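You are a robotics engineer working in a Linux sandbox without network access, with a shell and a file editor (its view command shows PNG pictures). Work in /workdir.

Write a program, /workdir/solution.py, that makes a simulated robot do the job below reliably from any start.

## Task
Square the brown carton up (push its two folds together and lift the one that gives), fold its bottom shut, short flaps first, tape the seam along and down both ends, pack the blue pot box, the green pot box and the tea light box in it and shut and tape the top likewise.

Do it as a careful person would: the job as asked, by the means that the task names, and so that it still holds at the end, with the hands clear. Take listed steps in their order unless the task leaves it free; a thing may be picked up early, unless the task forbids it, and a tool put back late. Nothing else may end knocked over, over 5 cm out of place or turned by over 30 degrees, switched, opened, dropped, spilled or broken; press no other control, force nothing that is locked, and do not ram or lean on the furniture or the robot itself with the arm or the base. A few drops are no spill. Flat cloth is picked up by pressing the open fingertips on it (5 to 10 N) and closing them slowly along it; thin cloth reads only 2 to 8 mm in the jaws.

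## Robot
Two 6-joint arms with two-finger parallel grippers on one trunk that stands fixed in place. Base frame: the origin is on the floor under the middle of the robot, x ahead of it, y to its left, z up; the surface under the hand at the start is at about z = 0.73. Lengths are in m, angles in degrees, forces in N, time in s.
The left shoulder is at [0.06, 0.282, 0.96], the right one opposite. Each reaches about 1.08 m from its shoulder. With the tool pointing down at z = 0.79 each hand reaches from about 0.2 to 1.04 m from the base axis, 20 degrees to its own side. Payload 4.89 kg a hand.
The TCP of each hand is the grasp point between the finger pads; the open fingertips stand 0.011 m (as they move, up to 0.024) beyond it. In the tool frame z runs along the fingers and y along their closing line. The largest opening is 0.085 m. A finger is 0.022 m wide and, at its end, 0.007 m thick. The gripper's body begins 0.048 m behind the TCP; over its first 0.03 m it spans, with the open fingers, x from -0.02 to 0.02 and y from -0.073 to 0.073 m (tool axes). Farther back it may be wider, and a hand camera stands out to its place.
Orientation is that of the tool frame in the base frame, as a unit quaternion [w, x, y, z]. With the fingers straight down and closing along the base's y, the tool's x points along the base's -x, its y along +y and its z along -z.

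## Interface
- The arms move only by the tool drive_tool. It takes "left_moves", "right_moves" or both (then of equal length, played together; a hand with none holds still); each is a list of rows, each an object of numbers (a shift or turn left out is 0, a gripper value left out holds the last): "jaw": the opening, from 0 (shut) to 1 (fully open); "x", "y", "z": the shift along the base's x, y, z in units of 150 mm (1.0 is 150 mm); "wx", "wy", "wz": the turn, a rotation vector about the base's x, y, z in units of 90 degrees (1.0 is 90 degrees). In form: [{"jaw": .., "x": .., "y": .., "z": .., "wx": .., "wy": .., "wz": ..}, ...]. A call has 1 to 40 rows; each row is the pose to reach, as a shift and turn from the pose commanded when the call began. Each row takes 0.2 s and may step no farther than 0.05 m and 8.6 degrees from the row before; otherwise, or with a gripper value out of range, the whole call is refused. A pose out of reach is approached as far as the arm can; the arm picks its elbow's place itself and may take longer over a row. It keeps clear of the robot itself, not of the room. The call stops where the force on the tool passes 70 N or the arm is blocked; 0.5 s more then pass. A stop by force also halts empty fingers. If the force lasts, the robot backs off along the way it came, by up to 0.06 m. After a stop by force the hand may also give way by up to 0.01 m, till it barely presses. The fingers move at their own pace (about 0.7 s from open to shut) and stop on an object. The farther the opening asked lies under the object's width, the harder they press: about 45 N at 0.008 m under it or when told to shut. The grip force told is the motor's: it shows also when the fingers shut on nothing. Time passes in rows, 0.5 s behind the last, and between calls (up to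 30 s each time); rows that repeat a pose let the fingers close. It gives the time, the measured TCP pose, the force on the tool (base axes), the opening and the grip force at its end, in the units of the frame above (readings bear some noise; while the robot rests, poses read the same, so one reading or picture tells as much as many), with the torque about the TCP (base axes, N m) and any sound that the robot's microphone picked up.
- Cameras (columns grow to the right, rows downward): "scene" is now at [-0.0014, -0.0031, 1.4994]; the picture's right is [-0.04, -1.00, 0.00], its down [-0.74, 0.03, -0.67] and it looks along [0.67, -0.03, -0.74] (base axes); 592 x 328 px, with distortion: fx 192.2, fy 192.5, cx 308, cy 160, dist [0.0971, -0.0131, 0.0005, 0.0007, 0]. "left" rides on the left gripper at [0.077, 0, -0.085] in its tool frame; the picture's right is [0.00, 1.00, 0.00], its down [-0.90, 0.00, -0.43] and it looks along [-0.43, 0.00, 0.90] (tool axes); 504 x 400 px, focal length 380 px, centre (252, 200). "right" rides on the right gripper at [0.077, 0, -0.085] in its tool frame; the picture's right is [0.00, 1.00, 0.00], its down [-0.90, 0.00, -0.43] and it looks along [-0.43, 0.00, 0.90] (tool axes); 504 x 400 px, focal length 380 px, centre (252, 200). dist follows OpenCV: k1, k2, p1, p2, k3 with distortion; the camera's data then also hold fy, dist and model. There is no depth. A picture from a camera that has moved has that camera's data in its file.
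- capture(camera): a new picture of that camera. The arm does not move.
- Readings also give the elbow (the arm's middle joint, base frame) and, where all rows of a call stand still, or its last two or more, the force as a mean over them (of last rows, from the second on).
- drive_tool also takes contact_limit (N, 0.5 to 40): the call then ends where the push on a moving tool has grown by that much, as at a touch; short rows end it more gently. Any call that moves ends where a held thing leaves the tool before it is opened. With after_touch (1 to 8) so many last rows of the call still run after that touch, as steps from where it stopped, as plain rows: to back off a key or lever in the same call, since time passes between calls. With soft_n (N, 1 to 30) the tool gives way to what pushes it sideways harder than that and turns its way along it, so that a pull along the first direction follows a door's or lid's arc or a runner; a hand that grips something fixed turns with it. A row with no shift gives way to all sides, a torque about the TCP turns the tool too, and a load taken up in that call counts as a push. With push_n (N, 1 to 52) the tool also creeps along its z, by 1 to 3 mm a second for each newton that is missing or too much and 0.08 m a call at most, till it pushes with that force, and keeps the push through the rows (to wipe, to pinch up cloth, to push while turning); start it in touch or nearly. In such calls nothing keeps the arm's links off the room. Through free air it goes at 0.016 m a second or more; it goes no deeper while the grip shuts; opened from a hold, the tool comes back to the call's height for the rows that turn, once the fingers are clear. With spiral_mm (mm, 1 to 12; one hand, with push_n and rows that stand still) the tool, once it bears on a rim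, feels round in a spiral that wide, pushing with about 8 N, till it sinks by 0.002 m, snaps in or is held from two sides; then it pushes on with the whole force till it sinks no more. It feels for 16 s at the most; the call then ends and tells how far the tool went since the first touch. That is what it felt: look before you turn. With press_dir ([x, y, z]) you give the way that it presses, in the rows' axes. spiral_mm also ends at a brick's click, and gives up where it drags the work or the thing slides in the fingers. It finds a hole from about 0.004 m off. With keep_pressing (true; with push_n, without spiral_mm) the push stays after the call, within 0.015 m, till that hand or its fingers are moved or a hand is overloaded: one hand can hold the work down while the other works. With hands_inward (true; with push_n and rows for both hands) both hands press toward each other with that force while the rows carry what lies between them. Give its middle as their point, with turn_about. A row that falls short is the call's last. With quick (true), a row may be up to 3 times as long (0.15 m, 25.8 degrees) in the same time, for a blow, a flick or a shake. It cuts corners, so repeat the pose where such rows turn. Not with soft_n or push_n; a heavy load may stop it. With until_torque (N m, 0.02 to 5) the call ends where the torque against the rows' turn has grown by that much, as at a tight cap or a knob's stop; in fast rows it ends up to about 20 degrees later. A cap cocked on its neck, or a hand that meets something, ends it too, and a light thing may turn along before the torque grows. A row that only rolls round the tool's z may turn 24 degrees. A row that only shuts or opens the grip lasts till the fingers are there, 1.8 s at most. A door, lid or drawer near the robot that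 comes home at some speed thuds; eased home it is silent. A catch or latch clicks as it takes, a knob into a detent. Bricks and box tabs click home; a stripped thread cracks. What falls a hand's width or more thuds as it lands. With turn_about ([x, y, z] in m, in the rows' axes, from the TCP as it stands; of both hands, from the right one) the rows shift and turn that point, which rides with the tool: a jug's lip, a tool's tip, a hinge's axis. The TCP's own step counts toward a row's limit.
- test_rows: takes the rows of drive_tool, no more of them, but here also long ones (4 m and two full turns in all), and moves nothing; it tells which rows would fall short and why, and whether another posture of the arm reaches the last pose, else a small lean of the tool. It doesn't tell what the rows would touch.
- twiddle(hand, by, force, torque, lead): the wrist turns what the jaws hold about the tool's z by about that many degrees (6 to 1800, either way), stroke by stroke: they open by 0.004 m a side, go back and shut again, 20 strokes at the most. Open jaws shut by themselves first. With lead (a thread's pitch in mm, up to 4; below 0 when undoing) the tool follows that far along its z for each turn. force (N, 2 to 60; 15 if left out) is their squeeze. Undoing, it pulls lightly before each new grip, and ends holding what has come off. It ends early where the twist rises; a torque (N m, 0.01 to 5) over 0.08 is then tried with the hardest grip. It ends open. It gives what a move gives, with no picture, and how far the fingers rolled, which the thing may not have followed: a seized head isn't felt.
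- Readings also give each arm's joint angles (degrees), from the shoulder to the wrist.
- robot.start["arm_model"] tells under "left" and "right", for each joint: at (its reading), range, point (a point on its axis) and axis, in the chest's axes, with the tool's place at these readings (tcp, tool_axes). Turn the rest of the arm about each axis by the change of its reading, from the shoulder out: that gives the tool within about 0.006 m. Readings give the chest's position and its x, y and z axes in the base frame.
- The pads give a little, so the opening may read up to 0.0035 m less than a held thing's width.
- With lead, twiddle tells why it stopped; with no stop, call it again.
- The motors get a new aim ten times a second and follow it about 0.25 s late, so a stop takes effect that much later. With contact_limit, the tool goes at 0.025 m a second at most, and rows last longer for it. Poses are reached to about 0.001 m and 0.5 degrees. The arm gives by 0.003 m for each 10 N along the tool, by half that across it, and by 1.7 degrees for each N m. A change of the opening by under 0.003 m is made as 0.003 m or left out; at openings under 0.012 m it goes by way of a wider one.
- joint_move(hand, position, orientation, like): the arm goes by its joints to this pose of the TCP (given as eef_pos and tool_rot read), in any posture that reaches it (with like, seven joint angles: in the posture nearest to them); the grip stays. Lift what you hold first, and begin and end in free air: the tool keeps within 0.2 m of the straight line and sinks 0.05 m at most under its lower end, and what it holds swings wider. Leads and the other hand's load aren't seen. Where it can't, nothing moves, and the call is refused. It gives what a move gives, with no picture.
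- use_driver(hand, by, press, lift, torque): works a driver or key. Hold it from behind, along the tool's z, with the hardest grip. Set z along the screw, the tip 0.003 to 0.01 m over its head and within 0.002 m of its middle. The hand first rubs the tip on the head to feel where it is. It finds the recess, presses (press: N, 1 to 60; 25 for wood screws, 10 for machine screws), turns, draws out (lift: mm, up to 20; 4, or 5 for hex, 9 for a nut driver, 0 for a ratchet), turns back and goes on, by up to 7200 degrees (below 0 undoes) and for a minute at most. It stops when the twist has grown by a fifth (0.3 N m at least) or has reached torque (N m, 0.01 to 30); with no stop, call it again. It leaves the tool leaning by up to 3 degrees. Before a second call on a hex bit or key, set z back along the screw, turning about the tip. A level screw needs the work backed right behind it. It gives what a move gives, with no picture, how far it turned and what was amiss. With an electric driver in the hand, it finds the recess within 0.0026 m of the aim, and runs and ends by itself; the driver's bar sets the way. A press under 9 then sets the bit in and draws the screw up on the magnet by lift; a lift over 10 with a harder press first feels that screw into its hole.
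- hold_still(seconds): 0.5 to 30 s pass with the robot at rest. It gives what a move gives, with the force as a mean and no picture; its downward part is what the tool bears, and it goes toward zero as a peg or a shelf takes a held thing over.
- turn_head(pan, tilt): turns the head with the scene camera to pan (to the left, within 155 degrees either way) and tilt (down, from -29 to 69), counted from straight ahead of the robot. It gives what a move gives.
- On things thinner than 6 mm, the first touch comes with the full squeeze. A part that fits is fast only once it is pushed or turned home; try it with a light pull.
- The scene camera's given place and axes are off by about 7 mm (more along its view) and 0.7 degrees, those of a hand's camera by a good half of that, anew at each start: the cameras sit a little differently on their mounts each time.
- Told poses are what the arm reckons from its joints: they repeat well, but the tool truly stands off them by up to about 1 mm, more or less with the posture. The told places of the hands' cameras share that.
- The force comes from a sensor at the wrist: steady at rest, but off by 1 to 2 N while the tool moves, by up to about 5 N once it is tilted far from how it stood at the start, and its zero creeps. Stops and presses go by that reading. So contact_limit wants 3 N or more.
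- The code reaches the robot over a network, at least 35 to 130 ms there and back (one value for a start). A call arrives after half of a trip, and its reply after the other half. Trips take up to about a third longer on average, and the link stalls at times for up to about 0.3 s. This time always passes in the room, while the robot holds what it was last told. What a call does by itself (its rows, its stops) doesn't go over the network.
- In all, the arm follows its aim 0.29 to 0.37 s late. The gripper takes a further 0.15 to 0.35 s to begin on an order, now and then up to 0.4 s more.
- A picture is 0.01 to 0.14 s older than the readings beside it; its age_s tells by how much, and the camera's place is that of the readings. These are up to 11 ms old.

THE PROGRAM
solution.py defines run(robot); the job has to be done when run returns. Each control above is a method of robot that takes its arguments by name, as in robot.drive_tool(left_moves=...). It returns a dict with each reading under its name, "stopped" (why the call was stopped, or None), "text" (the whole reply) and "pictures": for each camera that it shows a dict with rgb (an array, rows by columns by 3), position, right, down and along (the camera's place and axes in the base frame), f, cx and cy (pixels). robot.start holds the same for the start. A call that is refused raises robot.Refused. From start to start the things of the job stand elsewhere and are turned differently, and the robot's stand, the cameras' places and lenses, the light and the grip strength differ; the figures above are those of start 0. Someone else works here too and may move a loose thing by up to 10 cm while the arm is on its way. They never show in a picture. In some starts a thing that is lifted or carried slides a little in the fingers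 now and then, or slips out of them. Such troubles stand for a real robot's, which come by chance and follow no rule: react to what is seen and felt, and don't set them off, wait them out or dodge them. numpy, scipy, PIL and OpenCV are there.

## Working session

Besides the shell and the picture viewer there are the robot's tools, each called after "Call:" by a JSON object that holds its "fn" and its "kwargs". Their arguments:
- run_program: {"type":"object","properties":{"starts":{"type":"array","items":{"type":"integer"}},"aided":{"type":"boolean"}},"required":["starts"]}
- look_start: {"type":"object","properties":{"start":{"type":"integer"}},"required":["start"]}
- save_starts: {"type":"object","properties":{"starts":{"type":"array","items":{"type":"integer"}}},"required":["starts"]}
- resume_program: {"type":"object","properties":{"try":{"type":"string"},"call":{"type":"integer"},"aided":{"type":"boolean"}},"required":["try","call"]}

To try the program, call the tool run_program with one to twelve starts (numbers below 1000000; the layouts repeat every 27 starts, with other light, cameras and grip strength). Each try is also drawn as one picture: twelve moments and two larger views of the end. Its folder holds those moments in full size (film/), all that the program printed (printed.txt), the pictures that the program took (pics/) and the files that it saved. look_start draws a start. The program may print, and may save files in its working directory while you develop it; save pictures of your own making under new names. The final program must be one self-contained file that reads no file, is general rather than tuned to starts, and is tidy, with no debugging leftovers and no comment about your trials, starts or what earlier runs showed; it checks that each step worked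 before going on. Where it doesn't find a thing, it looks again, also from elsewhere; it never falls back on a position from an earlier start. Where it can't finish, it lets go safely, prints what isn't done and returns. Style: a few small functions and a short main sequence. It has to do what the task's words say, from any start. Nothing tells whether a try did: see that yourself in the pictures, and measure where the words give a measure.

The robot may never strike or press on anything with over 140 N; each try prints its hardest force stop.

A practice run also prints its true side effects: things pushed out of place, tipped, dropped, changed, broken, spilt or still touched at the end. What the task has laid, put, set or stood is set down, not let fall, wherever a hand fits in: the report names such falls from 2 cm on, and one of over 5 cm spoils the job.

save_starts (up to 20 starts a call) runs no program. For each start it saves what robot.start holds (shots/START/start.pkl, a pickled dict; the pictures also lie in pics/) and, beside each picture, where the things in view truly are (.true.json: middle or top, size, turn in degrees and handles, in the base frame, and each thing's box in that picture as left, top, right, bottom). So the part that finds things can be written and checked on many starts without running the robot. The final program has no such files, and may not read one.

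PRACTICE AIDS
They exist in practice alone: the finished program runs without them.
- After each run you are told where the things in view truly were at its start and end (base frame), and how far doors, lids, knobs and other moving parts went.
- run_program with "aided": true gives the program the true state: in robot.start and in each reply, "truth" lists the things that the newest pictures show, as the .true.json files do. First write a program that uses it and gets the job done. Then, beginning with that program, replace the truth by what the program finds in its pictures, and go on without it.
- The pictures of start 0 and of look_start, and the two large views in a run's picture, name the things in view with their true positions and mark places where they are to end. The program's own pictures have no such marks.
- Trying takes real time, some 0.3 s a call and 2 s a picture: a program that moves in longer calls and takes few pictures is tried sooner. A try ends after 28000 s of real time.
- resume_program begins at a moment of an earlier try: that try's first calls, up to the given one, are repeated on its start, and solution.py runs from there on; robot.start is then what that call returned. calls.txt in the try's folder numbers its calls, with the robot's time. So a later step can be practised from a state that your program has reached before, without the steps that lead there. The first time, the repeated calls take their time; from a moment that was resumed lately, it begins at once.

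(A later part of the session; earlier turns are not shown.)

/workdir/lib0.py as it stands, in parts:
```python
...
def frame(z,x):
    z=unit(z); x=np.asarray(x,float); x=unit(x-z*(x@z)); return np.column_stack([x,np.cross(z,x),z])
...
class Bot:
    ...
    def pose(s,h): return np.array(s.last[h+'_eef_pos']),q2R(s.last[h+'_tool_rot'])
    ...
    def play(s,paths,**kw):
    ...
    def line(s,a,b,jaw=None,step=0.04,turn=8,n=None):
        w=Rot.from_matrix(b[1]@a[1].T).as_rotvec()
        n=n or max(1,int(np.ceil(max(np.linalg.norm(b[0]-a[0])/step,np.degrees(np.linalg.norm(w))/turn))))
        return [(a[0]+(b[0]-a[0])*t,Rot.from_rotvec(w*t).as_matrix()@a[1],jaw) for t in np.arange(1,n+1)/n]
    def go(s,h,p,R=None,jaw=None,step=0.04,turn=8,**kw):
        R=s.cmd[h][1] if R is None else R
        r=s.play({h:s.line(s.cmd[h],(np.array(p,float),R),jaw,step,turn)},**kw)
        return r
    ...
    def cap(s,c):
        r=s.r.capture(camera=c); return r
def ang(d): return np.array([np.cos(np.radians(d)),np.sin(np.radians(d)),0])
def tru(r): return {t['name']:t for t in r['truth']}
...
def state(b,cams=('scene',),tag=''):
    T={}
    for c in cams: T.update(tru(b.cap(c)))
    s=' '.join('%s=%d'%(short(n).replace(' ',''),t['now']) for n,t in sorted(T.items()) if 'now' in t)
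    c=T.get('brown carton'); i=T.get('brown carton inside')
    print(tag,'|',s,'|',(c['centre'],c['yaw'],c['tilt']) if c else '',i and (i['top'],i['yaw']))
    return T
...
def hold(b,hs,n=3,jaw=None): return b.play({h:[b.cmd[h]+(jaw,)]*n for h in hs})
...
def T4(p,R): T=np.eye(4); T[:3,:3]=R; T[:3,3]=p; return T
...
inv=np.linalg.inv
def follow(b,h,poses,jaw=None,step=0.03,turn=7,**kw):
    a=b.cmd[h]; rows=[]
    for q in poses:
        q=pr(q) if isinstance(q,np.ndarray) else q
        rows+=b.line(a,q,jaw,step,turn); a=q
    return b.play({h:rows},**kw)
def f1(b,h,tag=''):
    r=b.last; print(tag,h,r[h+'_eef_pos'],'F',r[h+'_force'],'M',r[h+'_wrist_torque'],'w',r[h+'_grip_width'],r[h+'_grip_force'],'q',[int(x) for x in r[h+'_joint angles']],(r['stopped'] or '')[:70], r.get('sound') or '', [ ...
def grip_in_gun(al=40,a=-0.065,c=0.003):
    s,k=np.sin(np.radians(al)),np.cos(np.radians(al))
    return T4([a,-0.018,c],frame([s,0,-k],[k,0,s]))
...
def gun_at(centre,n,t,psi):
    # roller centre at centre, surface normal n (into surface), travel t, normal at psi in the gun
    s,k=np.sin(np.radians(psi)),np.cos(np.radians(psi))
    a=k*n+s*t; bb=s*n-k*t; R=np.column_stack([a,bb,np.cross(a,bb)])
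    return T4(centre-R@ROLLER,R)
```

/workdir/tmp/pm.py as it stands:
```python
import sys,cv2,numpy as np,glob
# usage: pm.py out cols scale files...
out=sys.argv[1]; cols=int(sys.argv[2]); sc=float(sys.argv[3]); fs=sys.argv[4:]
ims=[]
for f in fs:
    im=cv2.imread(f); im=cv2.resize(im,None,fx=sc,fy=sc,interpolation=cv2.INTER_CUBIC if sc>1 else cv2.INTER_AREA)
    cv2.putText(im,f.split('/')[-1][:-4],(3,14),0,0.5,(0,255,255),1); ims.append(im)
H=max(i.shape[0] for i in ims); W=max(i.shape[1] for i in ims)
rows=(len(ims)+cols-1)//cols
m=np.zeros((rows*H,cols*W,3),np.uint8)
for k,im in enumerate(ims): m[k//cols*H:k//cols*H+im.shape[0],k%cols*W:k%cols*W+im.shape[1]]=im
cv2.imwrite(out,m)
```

Call:
{"fn": "run_program", "kwargs": {"starts": [4], "aided": true}}

```text
start 4: the program ran to its end; ended at 26 s after 19 calls; force stops 0; side effects: tape gun is still touched; picture: runs/008_start4/film.png
truly, at the start (base frame, m): brown carton middle [0.624, 0.172, 0.744], turned -131.0 degrees; blue pot box middle [0.505, -0.244, 0.763], turned -149.0 degrees; brown carton inside top [0.59, 0.202, 0.815], turned -131.0 degrees; green pot box middle [0.302, 0.008, 0.763], turned 87.0 degrees; tea light box middle [0.371, -0.048, 0.76], turned 59.0 degrees; brown carton right top flap middle [0.575, -0.01, 0.746], turned to -0.0 degrees (shut 90.0, open 0.0); brown carton back top flap middle [0.597, 0.01, 0.753], turned to 0.0 degrees (shut 90.0, open 0.0); brown carton left bottom flap middle [0.581, 0.249, 0.75], turned to 0.0 degrees (shut 90.0, open 0.0); brown carton right wall middle [0.512, 0.044, 0.746], turned to 2.0 degrees (shut 90.0, open 0.0); brown carton front bottom flap middle [0.559, 0.229, 0.744], turned to 0.0 degrees (shut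 90.0, open 0.0); brown carton back wall middle [0.532, 0.067, 0.753], turned to 178.0 degrees (shut 90.0, open 0.0); brown carton left wall middle [0.644, 0.195, 0.75], turned to 2.0 degrees (shut 90.0, open 0.0); red tape gun middle [0.843, 0.333, 0.771], turned -50.0 degrees; carton leaflet middle [0.842, -0.158, 0.863], turned -138.0 degrees; brown carton left top flap middle [0.706, 0.141, 0.75], turned to 0.0 degrees (shut 90.0, open 0.0); brown carton back bottom flap middle [0.467, 0.123, 0.753], turned to 0.0 degrees (shut 90.0, open 0.0)
truly, at the end (base frame, m): blue pot box middle [0.505, -0.244, 0.763], turned -149.0 degrees; brown carton inside top [0.59, 0.202, 0.815], turned -131.0 degrees; green pot box middle [0.302, 0.008, 0.763], turned 87.0 degrees; tea light box middle [0.371, -0.048, 0.76], turned 59.0 degrees; red tape gun middle [0.577, 0.126, 0.854], turned -70.0 degrees; brown carton front bottom flap middle [0.559, 0.229, 0.744], turned to 0.0 degrees (shut 90.0, open 0.0); brown carton left bottom flap middle [0.581, 0.249, 0.75], turned to 0.0 degrees (shut 90.0, open 0.0); brown carton back bottom flap middle [0.467, 0.123, 0.753], turned to 0.0 degrees (shut 90.0, open 0.0); brown carton left wall middle [0.644, 0.195, 0.75], turned to 2.0 degrees (shut 90.0, open 0.0); brown carton back wall middle [0.532, 0.067, 0.753], turned to 178.0 degrees (shut 90.0, open 0.0); packing board middle [0.631, 0.116, 0.736], turned -135.0 degrees; brown carton left top flap middle [0.706, 0.141, 0.75], turned to 0.0 degrees (shut 90.0, open 0.0); brown carton back top flap middle [0.597, 0.01, 0.753], turned to 0.0 degrees (shut 90.0, open 0.0); brown carton right top flap middle [0.575, -0.01, 0.746], turned to -0.0 degrees (shut 90.0, open 0.0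); kiln stack board middle [0.725, 0.025, 0.579], turned -135.0 degrees
truly, parts that move: brown carton right top flap turns from 90 (shut) to 0 (open) degrees: -0 at the start, -0 to -0 on the way, -0 at the end; brown carton back top flap turns from 90 (shut) to 0 (open) degrees: 0 at the start, 0 to 0 on the way, 0 at the end; brown carton left bottom flap turns from 90 (shut) to 0 (open) degrees: 0 at the start, 0 to 0 on the way, 0 at the end; brown carton right wall turns from 90 (shut) to 0 (open) degrees: 2 at the start, 2 to 2 on the way, 2 at the end; brown carton front bottom flap turns from 90 (shut) to 0 (open) degrees: 0 at the start, 0 to 0 on the way, 0 at the end; brown carton back wall turns from 90 (shut) to 0 (open) degrees: 178 at the start, 178 to 178 on the way, 178 at the end; brown carton left wall turns from 90 (shut) to 0 (open) degrees: 2 at the start, 2 to 2 on the way, 2 at the end; brown carton left top flap turns from 90 (shut) to 0 (open) degrees: 0 at the start, 0 to 0 on the way, 0 at the end
pre left [0.7535, 0.4095, 0.8357] F [0.5, -1.0, 0.7] M [0.17, 0.08, 0.01] w 0.0512 0.0 q [-23, 35, 0, 106, 156, 52, 112]   
at left [0.787, 0.3707, 0.7747] F [0.8, -0.8, 0.3] M [0.12, 0.1, -0.02] w 0.0512 0.0 q [-18, 45, 0, 101, 164, 53, 117]   
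shut left [0.7869, 0.3708, 0.7747] F [0.9, -0.8, 0.8] M [0.19, 0.12, 0.05] w 0.022 24.1 q [-18, 45, 0, 101, 164, 53, 117]   
up left [0.7866, 0.3703, 0.8935] F [0.6, -1.1, -3.9] M [0.38, 0.38, 0.01] w 0.022 23.6 q [-18, 33, 0, 99, 150, 53, 117]   
{'name': 'red tape gun', 'centre': [0.843, 0.331, 0.884], 'size': [0.307, 0.125, 0.058], 'yaw': -49.0, 'tilt': 6, 'foot_top_z': [0.839, 0.93], 'handles': [[0.769, 0.39, 0.895]]}
show left [0.5392, 0.1831, 0.8632] F [1.0, -0.6, -3.7] M [0.43, 0.33, -0.07] w 0.022 23.7 q [-6, 16, 0, 133, 161, 51, 108]   
{'name': 'red tape gun', 'centre': [0.578, 0.126, 0.854], 'size': [0.307, 0.125, 0.058], 'yaw': -70.0, 'tilt': 6, 'foot_top_z': [0.808, 0.9], 'handles': [[0.53, 0.208, 0.864]]}
[ 0.5985 -0.0709  0.9441] [array([ 13.4414,  22.6803,  93.9865, 114.3465,  70.5927,  83.0491])]
{'name': 'red tape gun', 'centre': [0.578, 0.126, 0.854], 'size': [0.307, 0.125, 0.058], 'yaw': -70.0, 'tilt': 6, 'foot_top_z': [0.808, 0.899], 'handles': [[0.529, 0.208, 0.864]]}
[ 0.61   -0.1023  0.8834] [array([-1.893 , 35.1418, 95.8489, 93.735 , 33.5649, 47.6136]), array([  -1.8922,   62.8748,   62.0534,  267.6678,  -33.5759, -132.3909])]
{'name': 'red tape gun', 'centre': [0.578, 0.126, 0.854], 'size': [0.307, 0.125, 0.058], 'yaw': -70.0, 'tilt': 6, 'foot_top_z': [0.808, 0.899], 'handles': [[0.53, 0.207, 0.864]]}
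[ 0.6676 -0.0452  0.8844] []
it found no way there; nothing moved
 right [0.4501, -0.3001, 1.0497] F [-0.4, 0.4, 0.6] M [-0.06, -0.04, -0.01] w 0.0852 0.1 q [-2, -13, 0, 115, 102, 90, -2]
```

```bash
cd /workdir; d=$(ls -d runs/* | tail -n 1); cat $d/calls.txt | tr '\n' ';'; python3 tmp/pm.py tmp/m.png 4 1.0 $(ls $d/pics/*.png | tail -n +4)
```

```text
1 1.9 s drive_tool;2 6.6 s drive_tool;3 6.6 s capture;4 8.6 s drive_tool;5 8.6 s capture;6 10.9 s drive_tool;7 10.9 s capture;8 13.2 s drive_tool;9 14.5 s drive_tool;10 14.6 s capture;11 17.5 s drive_tool;12 18.8 s drive_tool;13 18.8 s capture;14 21.5 s joint_move;15 21.6 s capture;16 23.4 s joint_move;17 23.4 s capture;18 25.9 s joint_move;
```

View /workdir/tmp/m.png

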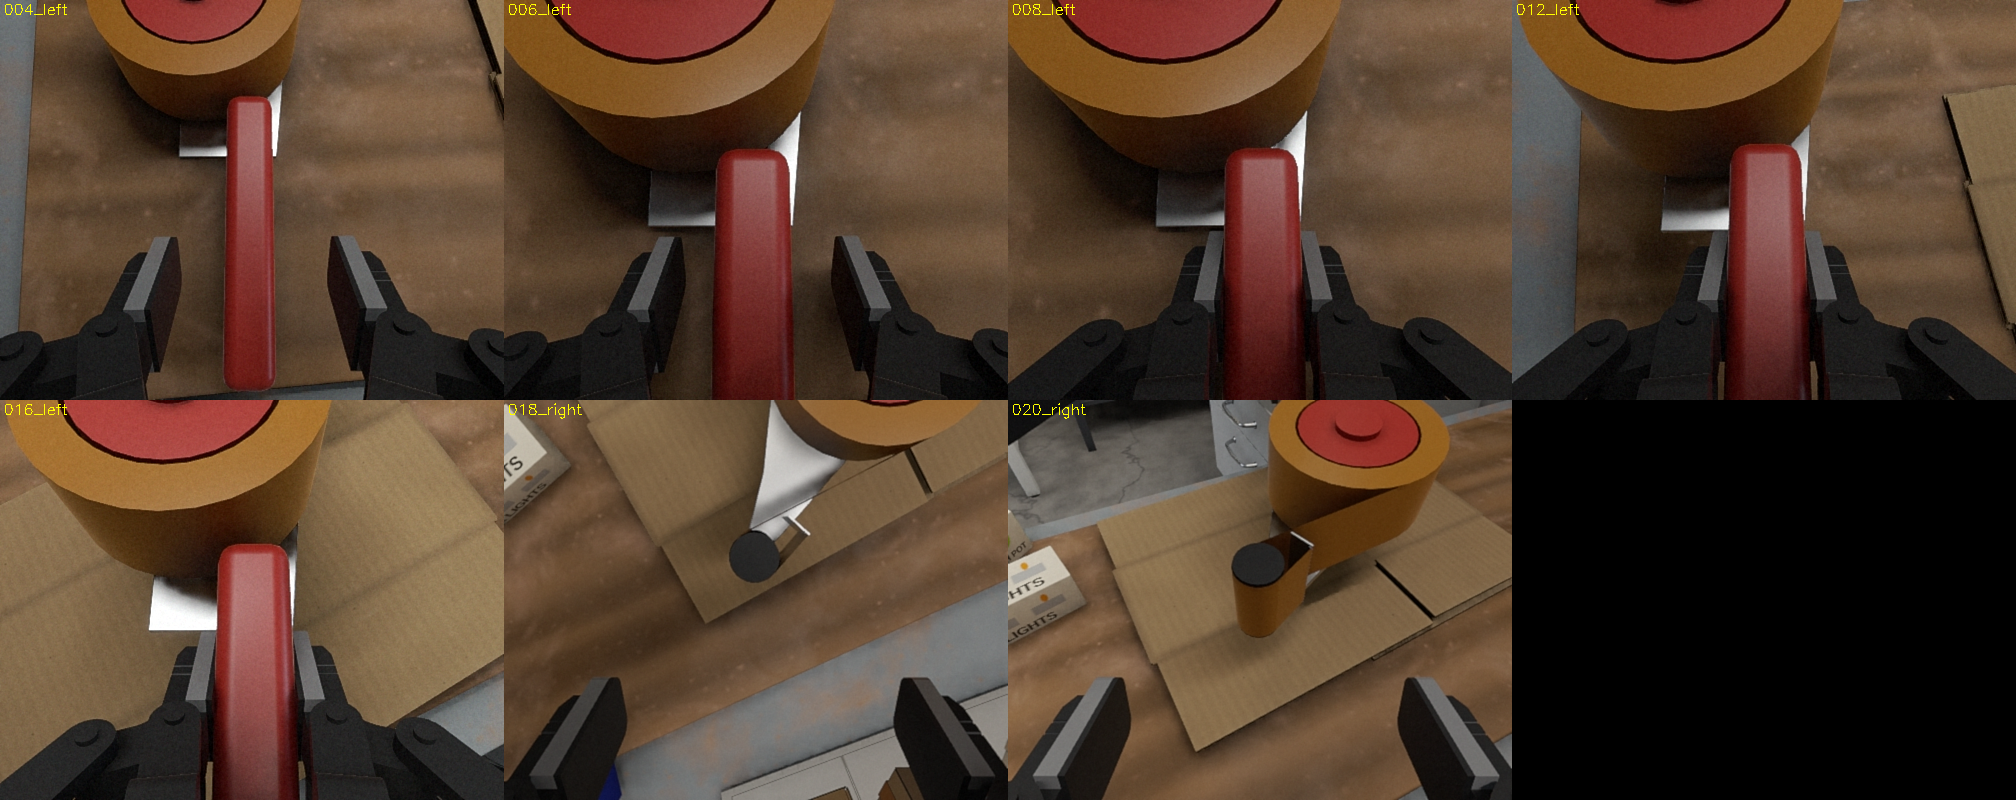

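```bash
cd /workdir; cat > solution.py <<'E'
import sys; sys.path.insert(0,'/workdir')
from kin import *
np.set_printoptions(precision=4,suppress=True)
def run(robot):
    b=Bot(robot)
    u=ang(-131); v=np.cross(Z,u); ZB=0.742
    g=grip_in_gun(46,-0.065,0.002); c=np.array([0.578,0.12,0.753])-v*0.02
    def gp(tag):
        t=tru(b.cap('left')).get('red tape gun'); print(tag,t['centre'],t['handles'],t['tilt'],t['yaw'], 'expect',(T4(*b.pose('left'))@inv(g))[:3,3])
    follow(b,'left',[gun_at(c+u*0.06+Z*0.06,-Z,-u,-30)@g]); hold(b,['left']); f1(b,'left','over'); gp('over')
    Rr=frame(-Z*0.8-v*0.3-u*0.5,u); tip=c+u*0.145+v*0.07
    follow(b,'right',[T4(tip-Rr[:,2]*0.024+Z*0.03,Rr)],jaw=0.3); 
    b.go('right',b.cmd['right'][0]-Z*0.04,step=0.003,contact_limit=12); b.go('right',b.cmd['right'][0]-Z*0.003); f1(b,'right','hold')
    b.go('left',b.cmd['left'][0]-Z*0.06,step=0.003,contact_limit=5); f1(b,'left','touch'); gp('touch'); b.cap('right')
    b.go('left',b.cmd['left'][0]-Z*0.002); hold(b,['left']); f1(b,'left','press')
    for k in range(6):
        b.go('left',b.cmd['left'][0]-u*0.02,step=0.005); f1(b,'left','drag'); 
    gp('dragged'); b.cap('right'); b.cap('scene'); print(b.last['text'])
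    b.go('left',b.cmd['left'][0]+Z*0.02,step=0.005); f1(b,'left','lift'); b.cap('right')
    print([t for t in b.cap('scene')['truth'] if 'tape' in t['name']])
E
```

```text
(no output)
```

Call:
{"fn": "resume_program", "kwargs": {"try": "runs/008_start4", "call": 18, "aided": true}}

```text
start 4: the program ran to its end; ended at 57 s after 23 calls; force stops 0; side effects: carton back top is still touched; tape gun is still touched; picture: runs/009_start4/film.png
truly, at the start (base frame, m): brown carton middle [0.624, 0.172, 0.744], turned -131.0 degrees; blue pot box middle [0.505, -0.244, 0.763], turned -149.0 degrees; brown carton inside top [0.59, 0.202, 0.815], turned -131.0 degrees; green pot box middle [0.302, 0.008, 0.763], turned 87.0 degrees; tea light box middle [0.371, -0.048, 0.76], turned 59.0 degrees; brown carton right top flap middle [0.575, -0.01, 0.746], turned to -0.0 degrees (shut 90.0, open 0.0); brown carton back top flap middle [0.597, 0.01, 0.753], turned to 0.0 degrees (shut 90.0, open 0.0); brown carton left bottom flap middle [0.581, 0.249, 0.75], turned to 0.0 degrees (shut 90.0, open 0.0); brown carton right wall middle [0.512, 0.044, 0.746], turned to 2.0 degrees (shut 90.0, open 0.0); brown carton front bottom flap middle [0.559, 0.229, 0.744], turned to 0.0 degrees (shut 90.0, open 0.0); brown carton back wall middle [0.532, 0.067, 0.753], turned to 178.0 degrees (shut 90.0, open 0.0); brown carton left wall middle [0.644, 0.195, 0.75], turned to 2.0 degrees (shut 90.0, open 0.0); red tape gun middle [0.843, 0.333, 0.771], turned -50.0 degrees; carton leaflet middle [0.842, -0.158, 0.863], turned -138.0 degrees; brown carton left top flap middle [0.706, 0.141, 0.75], turned to 0.0 degrees (shut 90.0, open 0.0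); brown carton back bottom flap middle [0.467, 0.123, 0.753], turned to 0.0 degrees (shut 90.0, open 0.0)
truly, at the end (base frame, m): blue pot box middle [0.505, -0.244, 0.763], turned -149.0 degrees; brown carton inside top [0.589, 0.2, 0.819], turned -131.0 degrees; green pot box middle [0.302, 0.008, 0.763], turned 87.0 degrees; tea light box middle [0.371, -0.048, 0.76], turned 59.0 degrees; brown carton right top flap middle [0.574, -0.01, 0.744], turned to -0.0 degrees (shut 90.0, open 0.0); brown carton right wall middle [0.512, 0.044, 0.744], turned to 2.0 degrees (shut 90.0, open 0.0); brown carton back top flap middle [0.596, 0.01, 0.751], turned to 0.4 degrees (shut 90.0, open 0.0); red tape gun middle [0.62, 0.198, 0.931], turned -130.0 degrees; brown carton back wall middle [0.531, 0.067, 0.751], turned to 178.0 degrees (shut 90.0, open 0.0); brown carton back bottom flap middle [0.467, 0.124, 0.751], turned to 0.0 degrees (shut 90.0, open 0.0); packing board middle [0.631, 0.116, 0.736], turned -135.0 degrees; brown carton left wall middle [0.644, 0.195, 0.755], turned to 2.0 degrees (shut 90.0, open 0.0); brown carton left bottom flap middle [0.582, 0.249, 0.755], turned to 0.0 degrees (shut 90.0, open 0.0); brown carton front bottom flap middle [0.559, 0.229, 0.747], turned to 0.0 degrees (shut 90.0, open 0.0); brown carton left top flap middle [0.706, 0.14, 0.755], turned to 0.0 degrees (shut 90.0, open 0.0); kiln stack board middle [0.725, 0.025, 0.579], turned -135.0 degrees
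truly, parts that move: brown carton right top flap turns from 90 (shut) to 0 (open) degrees: -0 at the start, -0 to -0 on the way, -0 at the end; brown carton back top flap turns from 90 (shut) to 0 (open) degrees: 0 at the start, 0 to 0.5 on the way, 0.4 at the end; brown carton left bottom flap turns from 90 (shut) to 0 (open) degrees: 0 at the start, 0 to 0 on the way, 0 at the end; brown carton right wall turns from 90 (shut) to 0 (open) degrees: 2 at the start, 2 to 2 on the way, 2 at the end; brown carton front bottom flap turns from 90 (shut) to 0 (open) degrees: 0 at the start, 0 to 0 on the way, 0 at the end; brown carton back wall turns from 90 (shut) to 0 (open) degrees: 178 at the start, 178 to 178 on the way, 178 at the end; brown carton left wall turns from 90 (shut) to 0 (open) degrees: 2 at the start, 2 to 2 on the way, 2 at the end; brown carton left top flap turns from 90 (shut) to 0 (open) degrees: 0 at the start, 0 to 0 on the way, 0 at the end
0.0362, 0.7781] F [-0.5, -1.6, 5.3] M [-0.05, -0.2, -0.04] w 0.026 0.1 q [13, 34, 0, 124, 175, 57, -24]   
touch left [0.5716, 0.1455, 0.9629] F [0.8, -1.3, -1.9] M [0.35, 0.02, -0.03] w 0.022 24.1 q [-4, 11, 0, 128, 160, 41, -23] stopped in row 18 (left hand): the force on the tool changed by as muc  
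touch [0.541, 0.107, 0.913] [[0.581, 0.155, 0.985]] 90 -130.0 expect [0.5417 0.1078 0.9156]
press left [0.5714, 0.1463, 0.9622] F [1.3, -0.6, 3.7] M [0.09, 0.22, -0.03] w 0.022 23.8 q [-4, 11, 0, 128, 159, 41, -23]   
drag left [0.5846, 0.1607, 0.9617] F [-0.1, -1.8, 4.1] M [-0.06, 0.51, -0.03] w 0.022 23.6 q [-6, 12, 0, 126, 156, 40, -26]   
drag left [0.5975, 0.176, 0.9619] F [0.1, -2.1, 4.8] M [-0.26, 0.58, -0.03] w 0.022 23.8 q [-8, 12, 0, 124, 153, 39, -29]   
drag left [0.6104, 0.1913, 0.963] F [0.0, -1.7, 4.7] M [-0.25, 0.55, -0.02] w 0.022 22.6 q [-10, 13, 0, 123, 150, 39, -31]   
drag left [0.6238, 0.2066, 0.9628] F [0.6, -1.9, 5.2] M [-0.28, 0.63, -0.05] w 0.022 24.4 q [-11, 14, 0, 121, 147, 38, -33]   
drag left [0.6371, 0.2218, 0.9628] F [0.1, -2.0, 5.2] M [-0.25, 0.51, 0.02] w 0.022 24.0 q [-13, 15, 0, 119, 144, 38, -36]   
drag left [0.6496, 0.2365, 0.9622] F [0.4, -1.9, 4.6] M [-0.11, 0.51, -0.01] w 0.022 24.2 q [-14, 16, 0, 117, 142, 38, -38]   
dragged [0.618, 0.197, 0.914] [[0.659, 0.246, 0.984]] 90 -130.0 expect [0.6191 0.198  0.9159]
time_s: 55.1
left_eef_pos: [0.6496, 0.2365, 0.9622]
left_tool_rot: [0.252, 0.217, 0.872, -0.36]
left_force: [0.4, -1.9, 4.6]
left_wrist_torque: [-0.11, 0.51, -0.01]
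left_grip_width: 0.022
left_grip_force: 24.2
left_joint angles: [-14.3, 16.6, 0.0, 117.1, 142.4, 38.4, -38.1]
left_elbow: [0.18, 0.4432, 1.367]
right_eef_pos: [0.5199, -0.0364, 0.7801]
right_tool_rot: [0.168, -0.352, 0.884, 0.259]
right_force: [-0.7, -0.1, 4.2]
right_wrist_torque: [0.05, -0.24, -0.07]
right_grip_width: 0.026
right_grip_force: 0.1
right_joint angles: [13.8, 34.2, 0.0, 124.3, 175.5, 57.8, -24.7]
right_elbow: [0.2901, -0.356, 1.3109]
left joints allow a turn about the tool's z of: [130.0, -210.0]
chest position: [0.0, 0.0, 0.9601]
chest axes: [[1.0, 0.0, 0.0002], [0.0, 1.0, 0.0], [-0.0002, 0.0, 1.0]]
head pan, tilt: [4.6, 55.8]
lift left [0.6502, 0.2364, 0.9808] F [0.8, -0.8, -3.4] M [0.36, -0.07, -0.08] w 0.022 23.4 q [-14, 14, 0, 116, 140, 39, -38]   
[{'name': 'red tape gun', 'centre': [0.62, 0.198, 0.931], 'size': [0.307, 0.125, 0.058], 'yaw': -130.0, 'tilt': 90, 'foot_top_z': [0.767, 1.095], 'handles': [[0.659, 0.245, 1.003]]}]
```

```bash
cd /workdir; d=$(ls -d runs/* | tail -n 1); cat $d/calls.txt | tr '\n' ';'; python3 tmp/pm.py tmp/m.png 4 0.8 $(ls $d/pics/*.png | tail -n 8)
```

```text
1 1.9 s drive_tool;2 6.6 s drive_tool;3 6.6 s capture;4 8.6 s drive_tool;5 8.6 s capture;6 10.9 s drive_tool;7 10.9 s capture;8 13.2 s drive_tool;9 14.5 s drive_tool;10 14.6 s capture;11 17.5 s drive_tool;12 18.8 s drive_tool;13 18.8 s capture;14 21.5 s joint_move;15 21.6 s capture;16 23.4 s joint_move;17 23.4 s capture;18 25.4 s joint_move;19 30.1 s drive_tool;20 31.4 s drive_tool;21 31.4 s capture;22 34.8 s drive_tool;23 37.7 s drive_tool;24 38.6 s drive_tool;25 42.7 s drive_tool;26 42.7 s capture;27 42.8 s capture;28 43.7 s drive_tool;29 45.0 s drive_tool;30 46.7 s drive_tool;31 48.4 s drive_tool;32 50.0 s drive_tool;33 51.7 s drive_tool;34 53.4 s drive_tool;35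 55.1 s drive_tool;36 55.2 s capture;37 55.2 s capture;38 55.3 s capture;39 57.0 s drive_tool;40 57.0 s capture;41 57.1 s capture;
```

View /workdir/tmp/m.png

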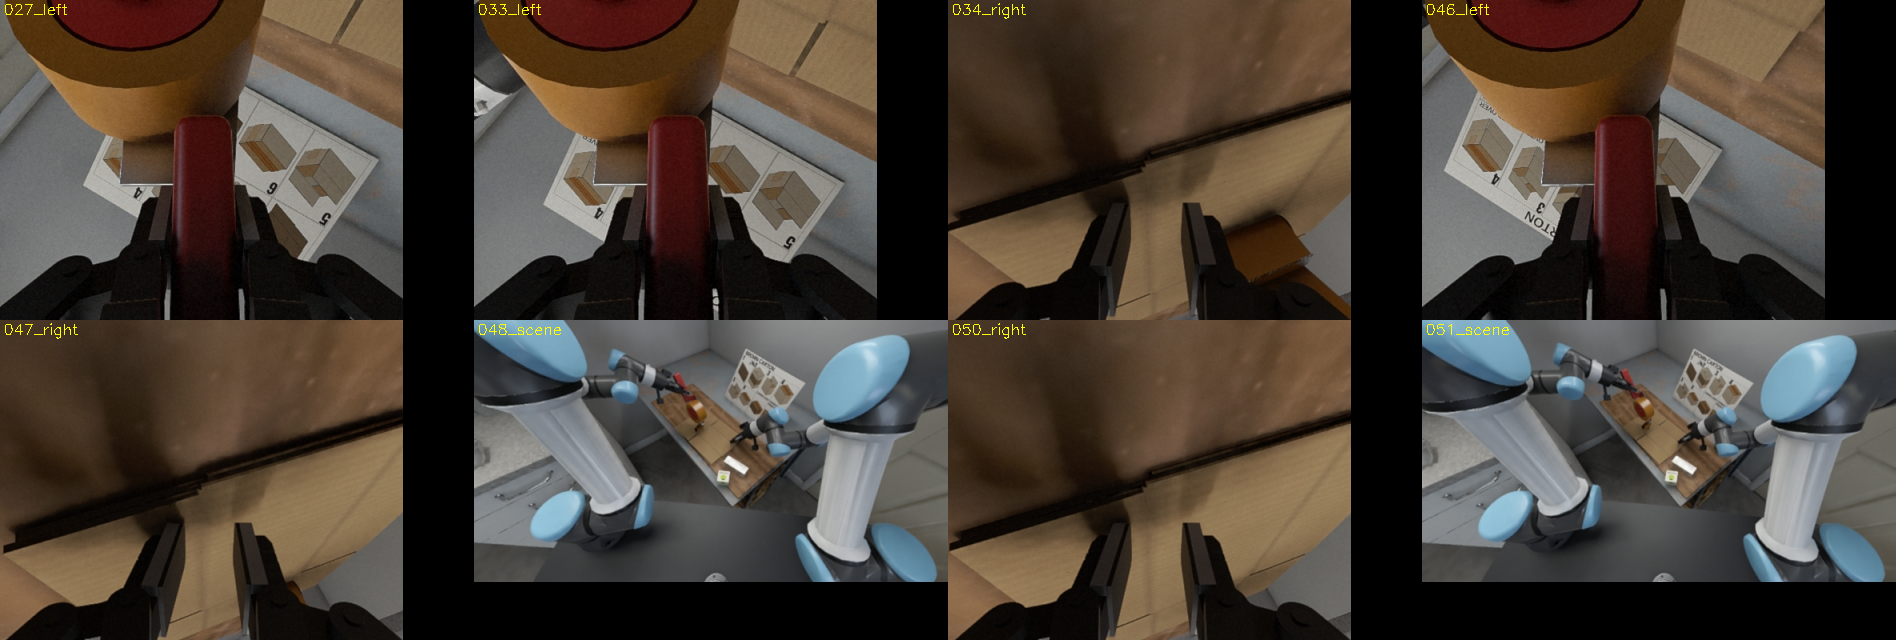

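```bash
cd /workdir; d=$(ls -d runs/* | tail -n 1); python3 -c "
import cv2,numpy as np
a=cv2.imread('$d/pics/051_scene.png')[60:200,220:400]; b=cv2.imread('$d/pics/034_right.png')[200:400,300:504]
cv2.imwrite('tmp/m.png',np.hstack([cv2.resize(a,None,fx=4,fy=4,interpolation=cv2.INTER_CUBIC),cv2.resize(b,(571,560),interpolation=cv2.INTER_CUBIC)]))"
```

```text
(no output)
```

View /workdir/tmp/m.png

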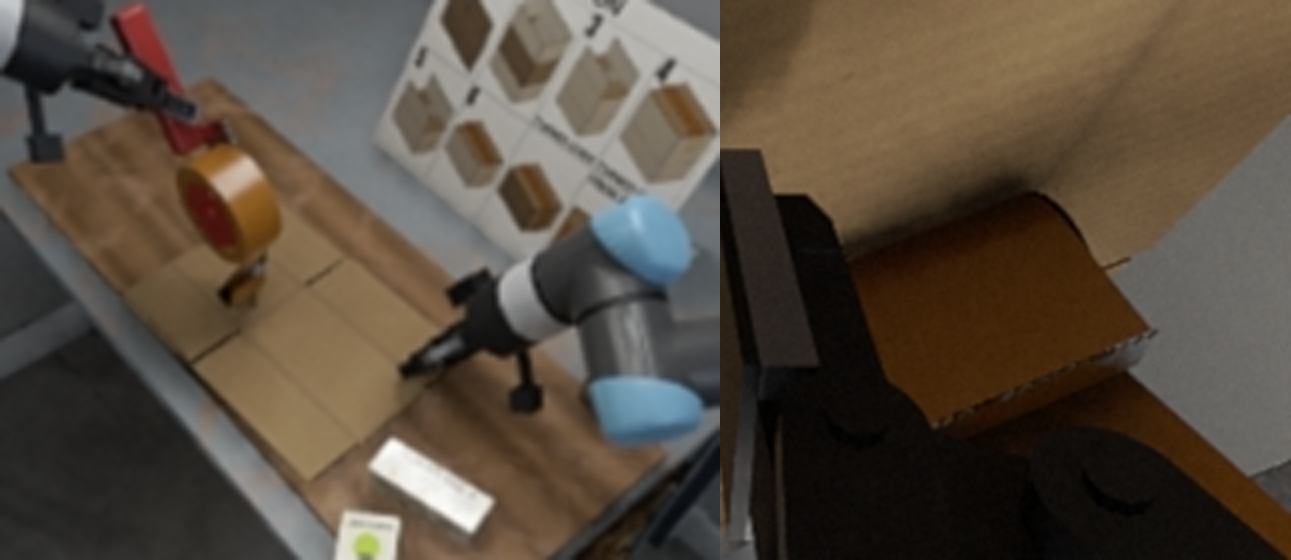

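```bash
cd /workdir; cat > solution.py <<'E'
import sys; sys.path.insert(0,'/workdir')
from kin import *
np.set_printoptions(precision=4,suppress=True)
def run(robot):
    b=Bot(robot)
    u=ang(-131); v=np.cross(Z,u); ZB=0.742
    g=grip_in_gun(46,-0.065,0.002); c=np.array([0.578,0.12,0.753])-v*0.02
    for psi,d in ((-60,-1),(0,-1),(28,-1),(0,1)):
        follow(b,'left',[gun_at(c+u*(-0.02 if d<0 else -0.09)+Z*0.035,-Z,-u,psi)@g]); hold(b,['left']); f1(b,'left','over %d'%psi)
        b.go('left',b.cmd['left'][0]-Z*0.04,step=0.003,contact_limit=8); f1(b,'left','touch')
        b.go('left',b.cmd['left'][0]-Z*0.004); hold(b,['left'],6); f1(b,'left','press')
        b.go('left',b.cmd['left'][0]+d*u*0.07,step=0.005); f1(b,'left','drag'); 
        b.go('left',b.cmd['left'][0]+Z*0.025,step=0.005); f1(b,'left','lift'); b.cap('scene')
E
```

```text
(no output)
```

Call:
{"fn": "resume_program", "kwargs": {"try": "runs/009_start4", "call": 39, "aided": true}}

```text
start 4: the program ran to its end; ended at 114 s after 32 calls; force stops 0; side effects: carton back top is still touched; tape gun is still touched; picture: runs/010_start4/film.png
truly, at the start (base frame, m): brown carton middle [0.624, 0.172, 0.744], turned -131.0 degrees; blue pot box middle [0.505, -0.244, 0.763], turned -149.0 degrees; brown carton inside top [0.59, 0.202, 0.815], turned -131.0 degrees; green pot box middle [0.302, 0.008, 0.763], turned 87.0 degrees; tea light box middle [0.371, -0.048, 0.76], turned 59.0 degrees; brown carton right top flap middle [0.575, -0.01, 0.746], turned to -0.0 degrees (shut 90.0, open 0.0); brown carton back top flap middle [0.597, 0.01, 0.753], turned to 0.0 degrees (shut 90.0, open 0.0); brown carton left bottom flap middle [0.581, 0.249, 0.75],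 turned to 0.0 degrees (shut 90.0, open 0.0); brown carton right wall middle [0.512, 0.044, 0.746], turned to 2.0 degrees (shut 90.0, open 0.0); brown carton front bottom flap middle [0.559, 0.229, 0.744], turned to 0.0 degrees (shut 90.0, open 0.0); brown carton back wall middle [0.532, 0.067, 0.753], turned to 178.0 degrees (shut 90.0, open 0.0); brown carton left wall middle [0.644, 0.195, 0.75], turned to 2.0 degrees (shut 90.0, open 0.0); red tape gun middle [0.843, 0.333, 0.771], turned -50.0 degrees; carton leaflet middle [0.842, -0.158, 0.863], turned -138.0 degrees; brown carton left top flap middle [0.706, 0.141, 0.75], turned to 0.0 degrees (shut 90.0, open 0.0); brown carton back bottom flap middle [0.467, 0.123, 0.753], turned to 0.0 degrees (shut 90.0, open 0.0)
truly, at the end (base frame, m): blue pot box middle [0.505, -0.244, 0.763], turned -149.0 degrees; brown carton inside top [0.59, 0.201, 0.816], turned -131.0 degrees; green pot box middle [0.302, 0.008, 0.763], turned 87.0 degrees; tea light box middle [0.371, -0.048, 0.76], turned 59.0 degrees; brown carton right top flap middle [0.575, -0.01, 0.745], turned to -0.1 degrees (shut 90.0, open 0.0); brown carton right wall middle [0.512, 0.044, 0.746], turned to 2.0 degrees (shut 90.0, open 0.0); red tape gun middle [0.542, 0.111, 0.928], turned -162.0 degrees; brown carton back top flap middle [0.597, 0.01, 0.752], turned to 0.5 degrees (shut 90.0, open 0.0); brown carton back wall middle [0.532, 0.067, 0.752], turned to 178.0 degrees (shut 90.0, open 0.0); brown carton back bottom flap middle [0.467, 0.123, 0.752], turned to 0.0 degrees (shut 90.0, open 0.0); packing board middle [0.631, 0.116, 0.736], turned -135.0 degrees; brown carton left top flap middle [0.706, 0.141, 0.751], turned to 0.0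 degrees (shut 90.0, open 0.0); brown carton left wall middle [0.643, 0.195, 0.751], turned to 2.0 degrees (shut 90.0, open 0.0); brown carton front bottom flap middle [0.558, 0.229, 0.745], turned to 0.1 degrees (shut 90.0, open 0.0); brown carton left bottom flap middle [0.581, 0.249, 0.751], turned to 0.0 degrees (shut 90.0, open 0.0); kiln stack board middle [0.725, 0.025, 0.579], turned -135.0 degrees
truly, parts that move: brown carton right top flap turns from 90 (shut) to 0 (open) degrees: -0 at the start, -0.1 to -0 on the way, -0.1 at the end; brown carton back top flap turns from 90 (shut) to 0 (open) degrees: 0 at the start, 0 to 0.5 on the way, 0.5 at the end; brown carton left bottom flap turns from 90 (shut) to 0 (open) degrees: 0 at the start, 0 to 0 on the way, 0 at the end; brown carton right wall turns from 90 (shut) to 0 (open) degrees: 2 at the start, 2 to 2 on the way, 2 at the end; brown carton front bottom flap turns from 90 (shut) to 0 (open) degrees: 0 at the start, 0 to 0.1 on the way, 0.1 at the end; brown carton back wall turns from 90 (shut) to 0 (open) degrees: 178 at the start, 178 to 178 on the way, 178 at the end; brown carton left wall turns from 90 (shut) to 0 (open) degrees: 2 at the start, 2 to 2 on the way, 2 at the end; brown carton left top flap turns from 90 (shut) to 0 (open) degrees: 0 at the start, 0 to 0 on the way, 0 at the end
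and): the force on the tool changed by as muc  
press left [0.681, 0.2707, 0.8897] F [1.2, -0.1, 1.6] M [-0.16, 0.28, -0.15] w 0.022 23.6 q [-20, 34, 0, 103, 101, 23, -57]   
drag left [0.7269, 0.3235, 0.8889] F [0.8, -1.1, 2.2] M [-0.29, 0.43, -0.14] w 0.022 24.2 q [-23, 39, 0, 91, 90, 25, -63]   
lift left [0.7269, 0.324, 0.9141] F [1.4, -0.6, -3.6] M [0.38, -0.2, -0.16] w 0.022 23.7 q [-23, 36, 0, 91, 89, 25, -61]   
over 0 left [0.5548, 0.1263, 0.9925] F [0.9, -0.6, -3.9] M [0.16, 0.05, -0.05] w 0.022 24.4 q [7, 4, 0, 130, 174, 67, -25]   
touch left [0.5541, 0.1254, 0.9772] F [1.3, -1.0, -1.5] M [0.24, 0.02, -0.05] w 0.022 24.0 q [7, 6, 0, 131, 177, 67, -25] stopped in row 8 (left hand): the force on the tool changed by as much  
press left [0.5542, 0.126, 0.9763] F [0.1, -1.2, 4.4] M [0.28, -0.02, -0.01] w 0.022 24.0 q [7, 7, 0, 131, 178, 68, -25]   
drag left [0.6002, 0.1792, 0.9743] F [0.5, -1.4, 1.1] M [0.18, -0.09, 0.0] w 0.022 23.9 q [0, 9, 0, 128, 174, 63, -32]   
lift left [0.6009, 0.1788, 0.9979] F [0.6, -1.1, -4.4] M [0.17, -0.01, 0.02] w 0.022 23.9 q [0, 6, 0, 127, 169, 63, -32]   
over 28 left [0.4938, 0.0571, 0.9532] F [0.5, -0.7, -3.9] M [0.02, 0.14, 0.02] w 0.022 24.1 q [31, 15, 0, 133, 198, 102, -26]   
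touch left [0.494, 0.0575, 0.9344] F [0.6, -0.8, -1.4] M [0.3, -0.21, 0.07] w 0.022 23.5 q [32, 19, 0, 134, 203, 103, -27] stopped in row 10 (left hand): the force on the tool changed by as muc  
press left [0.4936, 0.0567, 0.933] F [0.1, -0.8, 3.1] M [0.54, -0.53, -0.01] w 0.022 24.1 q [32, 19, 0, 134, 204, 104, -27]   
drag left [0.54, 0.1099, 0.9312] F [0.1, -1.5, 0.9] M [0.43, -0.34, 0.06] w 0.022 23.5 q [21, 19, 0, 135, 205, 95, -33]   
lift left [0.54, 0.11, 0.9555] F [0.9, -1.0, -4.6] M [0.01, 0.09, 0.04] w 0.022 23.6 q [21, 15, 0, 134, 199, 94, -33]   
over 0 left [0.6005, 0.179, 0.9917] F [0.8, -1.0, -4.0] M [0.19, 0.02, 0.0] w 0.022 24.0 q [0, 6, 0, 127, 168, 61, -32]   
touch left [0.6002, 0.1786, 0.9743] F [1.1, -0.7, -1.6] M [0.24, -0.08, -0.03] w 0.022 24.1 q [0, 9, 0, 128, 172, 61, -32] stopped in row 9 (left hand): the force on the tool changed by as much  
press left [0.5999, 0.1786, 0.9742] F [0.3, -0.7, 6.4] M [0.3, 0.01, -0.06] w 0.022 23.5 q [0, 9, 0, 128, 172, 61, -32]   
drag left [0.5547, 0.1268, 0.9753] F [2.0, 0.7, 9.5] M [0.62, -0.55, -0.04] w 0.022 24.2 q [7, 7, 0, 131, 178, 67, -25]   
lift left [0.5546, 0.1254, 0.9953] F [1.1, -0.8, -4.0] M [0.17, 0.04, -0.05] w 0.022 23.9 q [7, 4, 0, 130, 172, 66, -25]
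```

```bash
cd /workdir; d=$(ls -d runs/* | tail -n 1); python3 -c "
import cv2,numpy as np,glob
fs=sorted(glob.glob('$d/pics/*scene.png'))[-4:]
cv2.imwrite('tmp/m.png',np.hstack([cv2.resize(cv2.imread(f)[70:190,230:370],None,fx=3,fy=3,interpolation=cv2.INTER_CUBIC) for f in fs]))"; head -5 $d/printed.txt
```

```text
over -60 left [0.6809, 0.2717, 0.9163] F [1.0, -0.4, -3.1] M [0.44, -0.18, -0.11] w 0.022 23.8 q [-20, 30, 0, 104, 104, 24, -54]   
touch left [0.6807, 0.2711, 0.8931] F [0.8, -0.2, -2.2] M [0.29, -0.12, -0.06] w 0.022 23.9 q [-20, 33, 0, 103, 102, 23, -56] stopped in row 11 (left hand): the force on the tool changed by as muc  
press left [0.681, 0.2707, 0.8897] F [1.2, -0.1, 1.6] M [-0.16, 0.28, -0.15] w 0.022 23.6 q [-20, 34, 0, 103, 101, 23, -57]   
drag left [0.7269, 0.3235, 0.8889] F [0.8, -1.1, 2.2] M [-0.29, 0.43, -0.14] w 0.022 24.2 q [-23, 39, 0, 91, 90, 25, -63]   
lift left [0.7269, 0.324, 0.9141] F [1.4, -0.6, -3.6] M [0.38, -0.2, -0.16] w 0.022 23.7 q [-23, 36, 0, 91, 89, 25, -61]   
```

View /workdir/tmp/m.png

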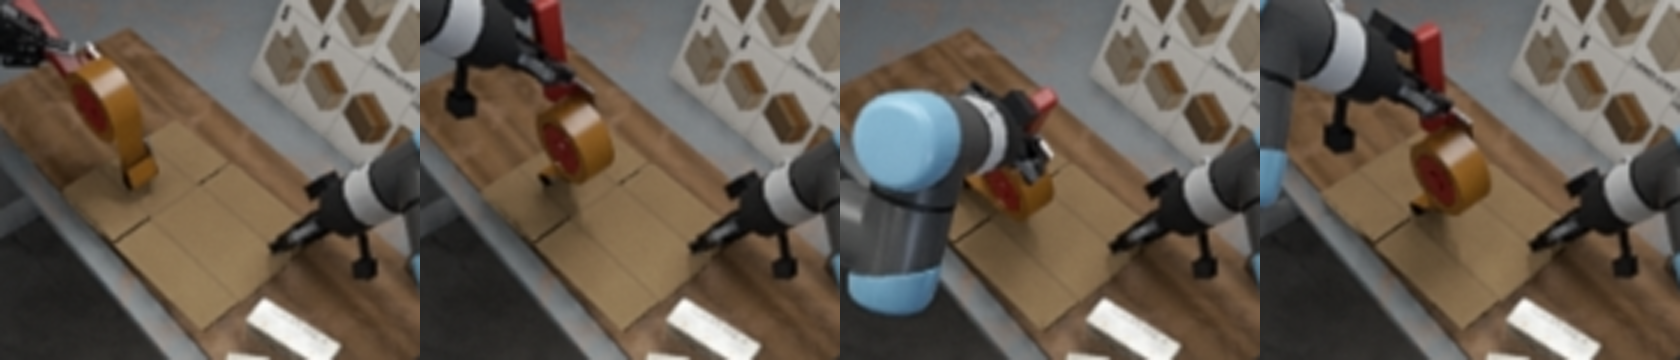

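```bash
cd /workdir
cat > solution.py <<'E'
import sys; sys.path.insert(0,'/workdir')
from lib0 import *
np.set_printoptions(precision=4,suppress=True)
def run(robot):
    b=Bot(robot); T=tru(robot.start)
    u=ang(-131); v=np.cross(Z,u); ZB=0.742
    Rf=np.array([0.467,-0.009,ZB]); Lf=Rf-u*0.34
    RL=frame(-Z,-u); RR=frame(-Z,u)
    b.play({'left':b.line(b.cmd['left'],(Lf-u*0.016+Z*0.06,RL),0.55,n=20),'right':b.line(b.cmd['right'],(Rf+u*0.016+Z*0.06,RR),0.55,n=20)})
    b.play({'left':b.line(b.cmd['left'],(Lf-u*0.016+Z*0.0232,RL),0.55,n=4),'right':b.line(b.cmd['right'],(Rf+u*0.016+Z*0.0232,RR),0.55,n=4)})
    for k in range(16):
        b.play({'left':[(b.cmd['left'][0]+u*0.0025,RL,None)]*2,'right':[(b.cmd['right'][0]-u*0.0025,RR,None)]*2}); fs(b,'in %d'%k)
        if np.array(b.last['right_force'])@u>22: break
    pL=b.cmd['left'][0]; pR=b.cmd['right'][0]; print('cmd-meas',(pL-b.pose('left')[0])@u,(pR-b.pose('right')[0])@u)
    dL=(pL-b.pose('left')[0])@u+0.001; dR=-(pR-b.pose('right')[0])@u+0.001
    H=pL+u*(0.2-dL)+Z*0.002
    def K(th,d):
        t=np.radians(th); return H+(0.2-d)*(-u*np.cos(t)+Z*np.sin(t))+0.002*(-u*np.sin(t)-Z*np.cos(t))
    def sweep(a,c):
        ths=np.arange(a,c,2.5*np.sign(c-a))+2.5*np.sign(c-a)
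        b.play({'left':[(K(t,np.interp(t,[15,60],[dL,0.0045])),RL,None) for t in ths],'right':[(pR+u*np.interp(t,[15,60,65,75,120],[0,dR,dR+0.005,0.04,0.2])+Z*np.interp(t,[65,75,120],[0,0.06,0.15]),RR,None) for t in ths]})
        fs(b,'th %d'%c); state(b)
    for a,c in ((0,20),(20,40),(40,60),(60,75),(75,90),(90,105),(105,115),(115,100),(100,85)): sweep(a,c)
    b.go('left',K(83,-0.015),step=0.003); fs(b,'off'); state(b)
    robot.hold_still(seconds=20); state(b)
E
```

```text
(no output)
```

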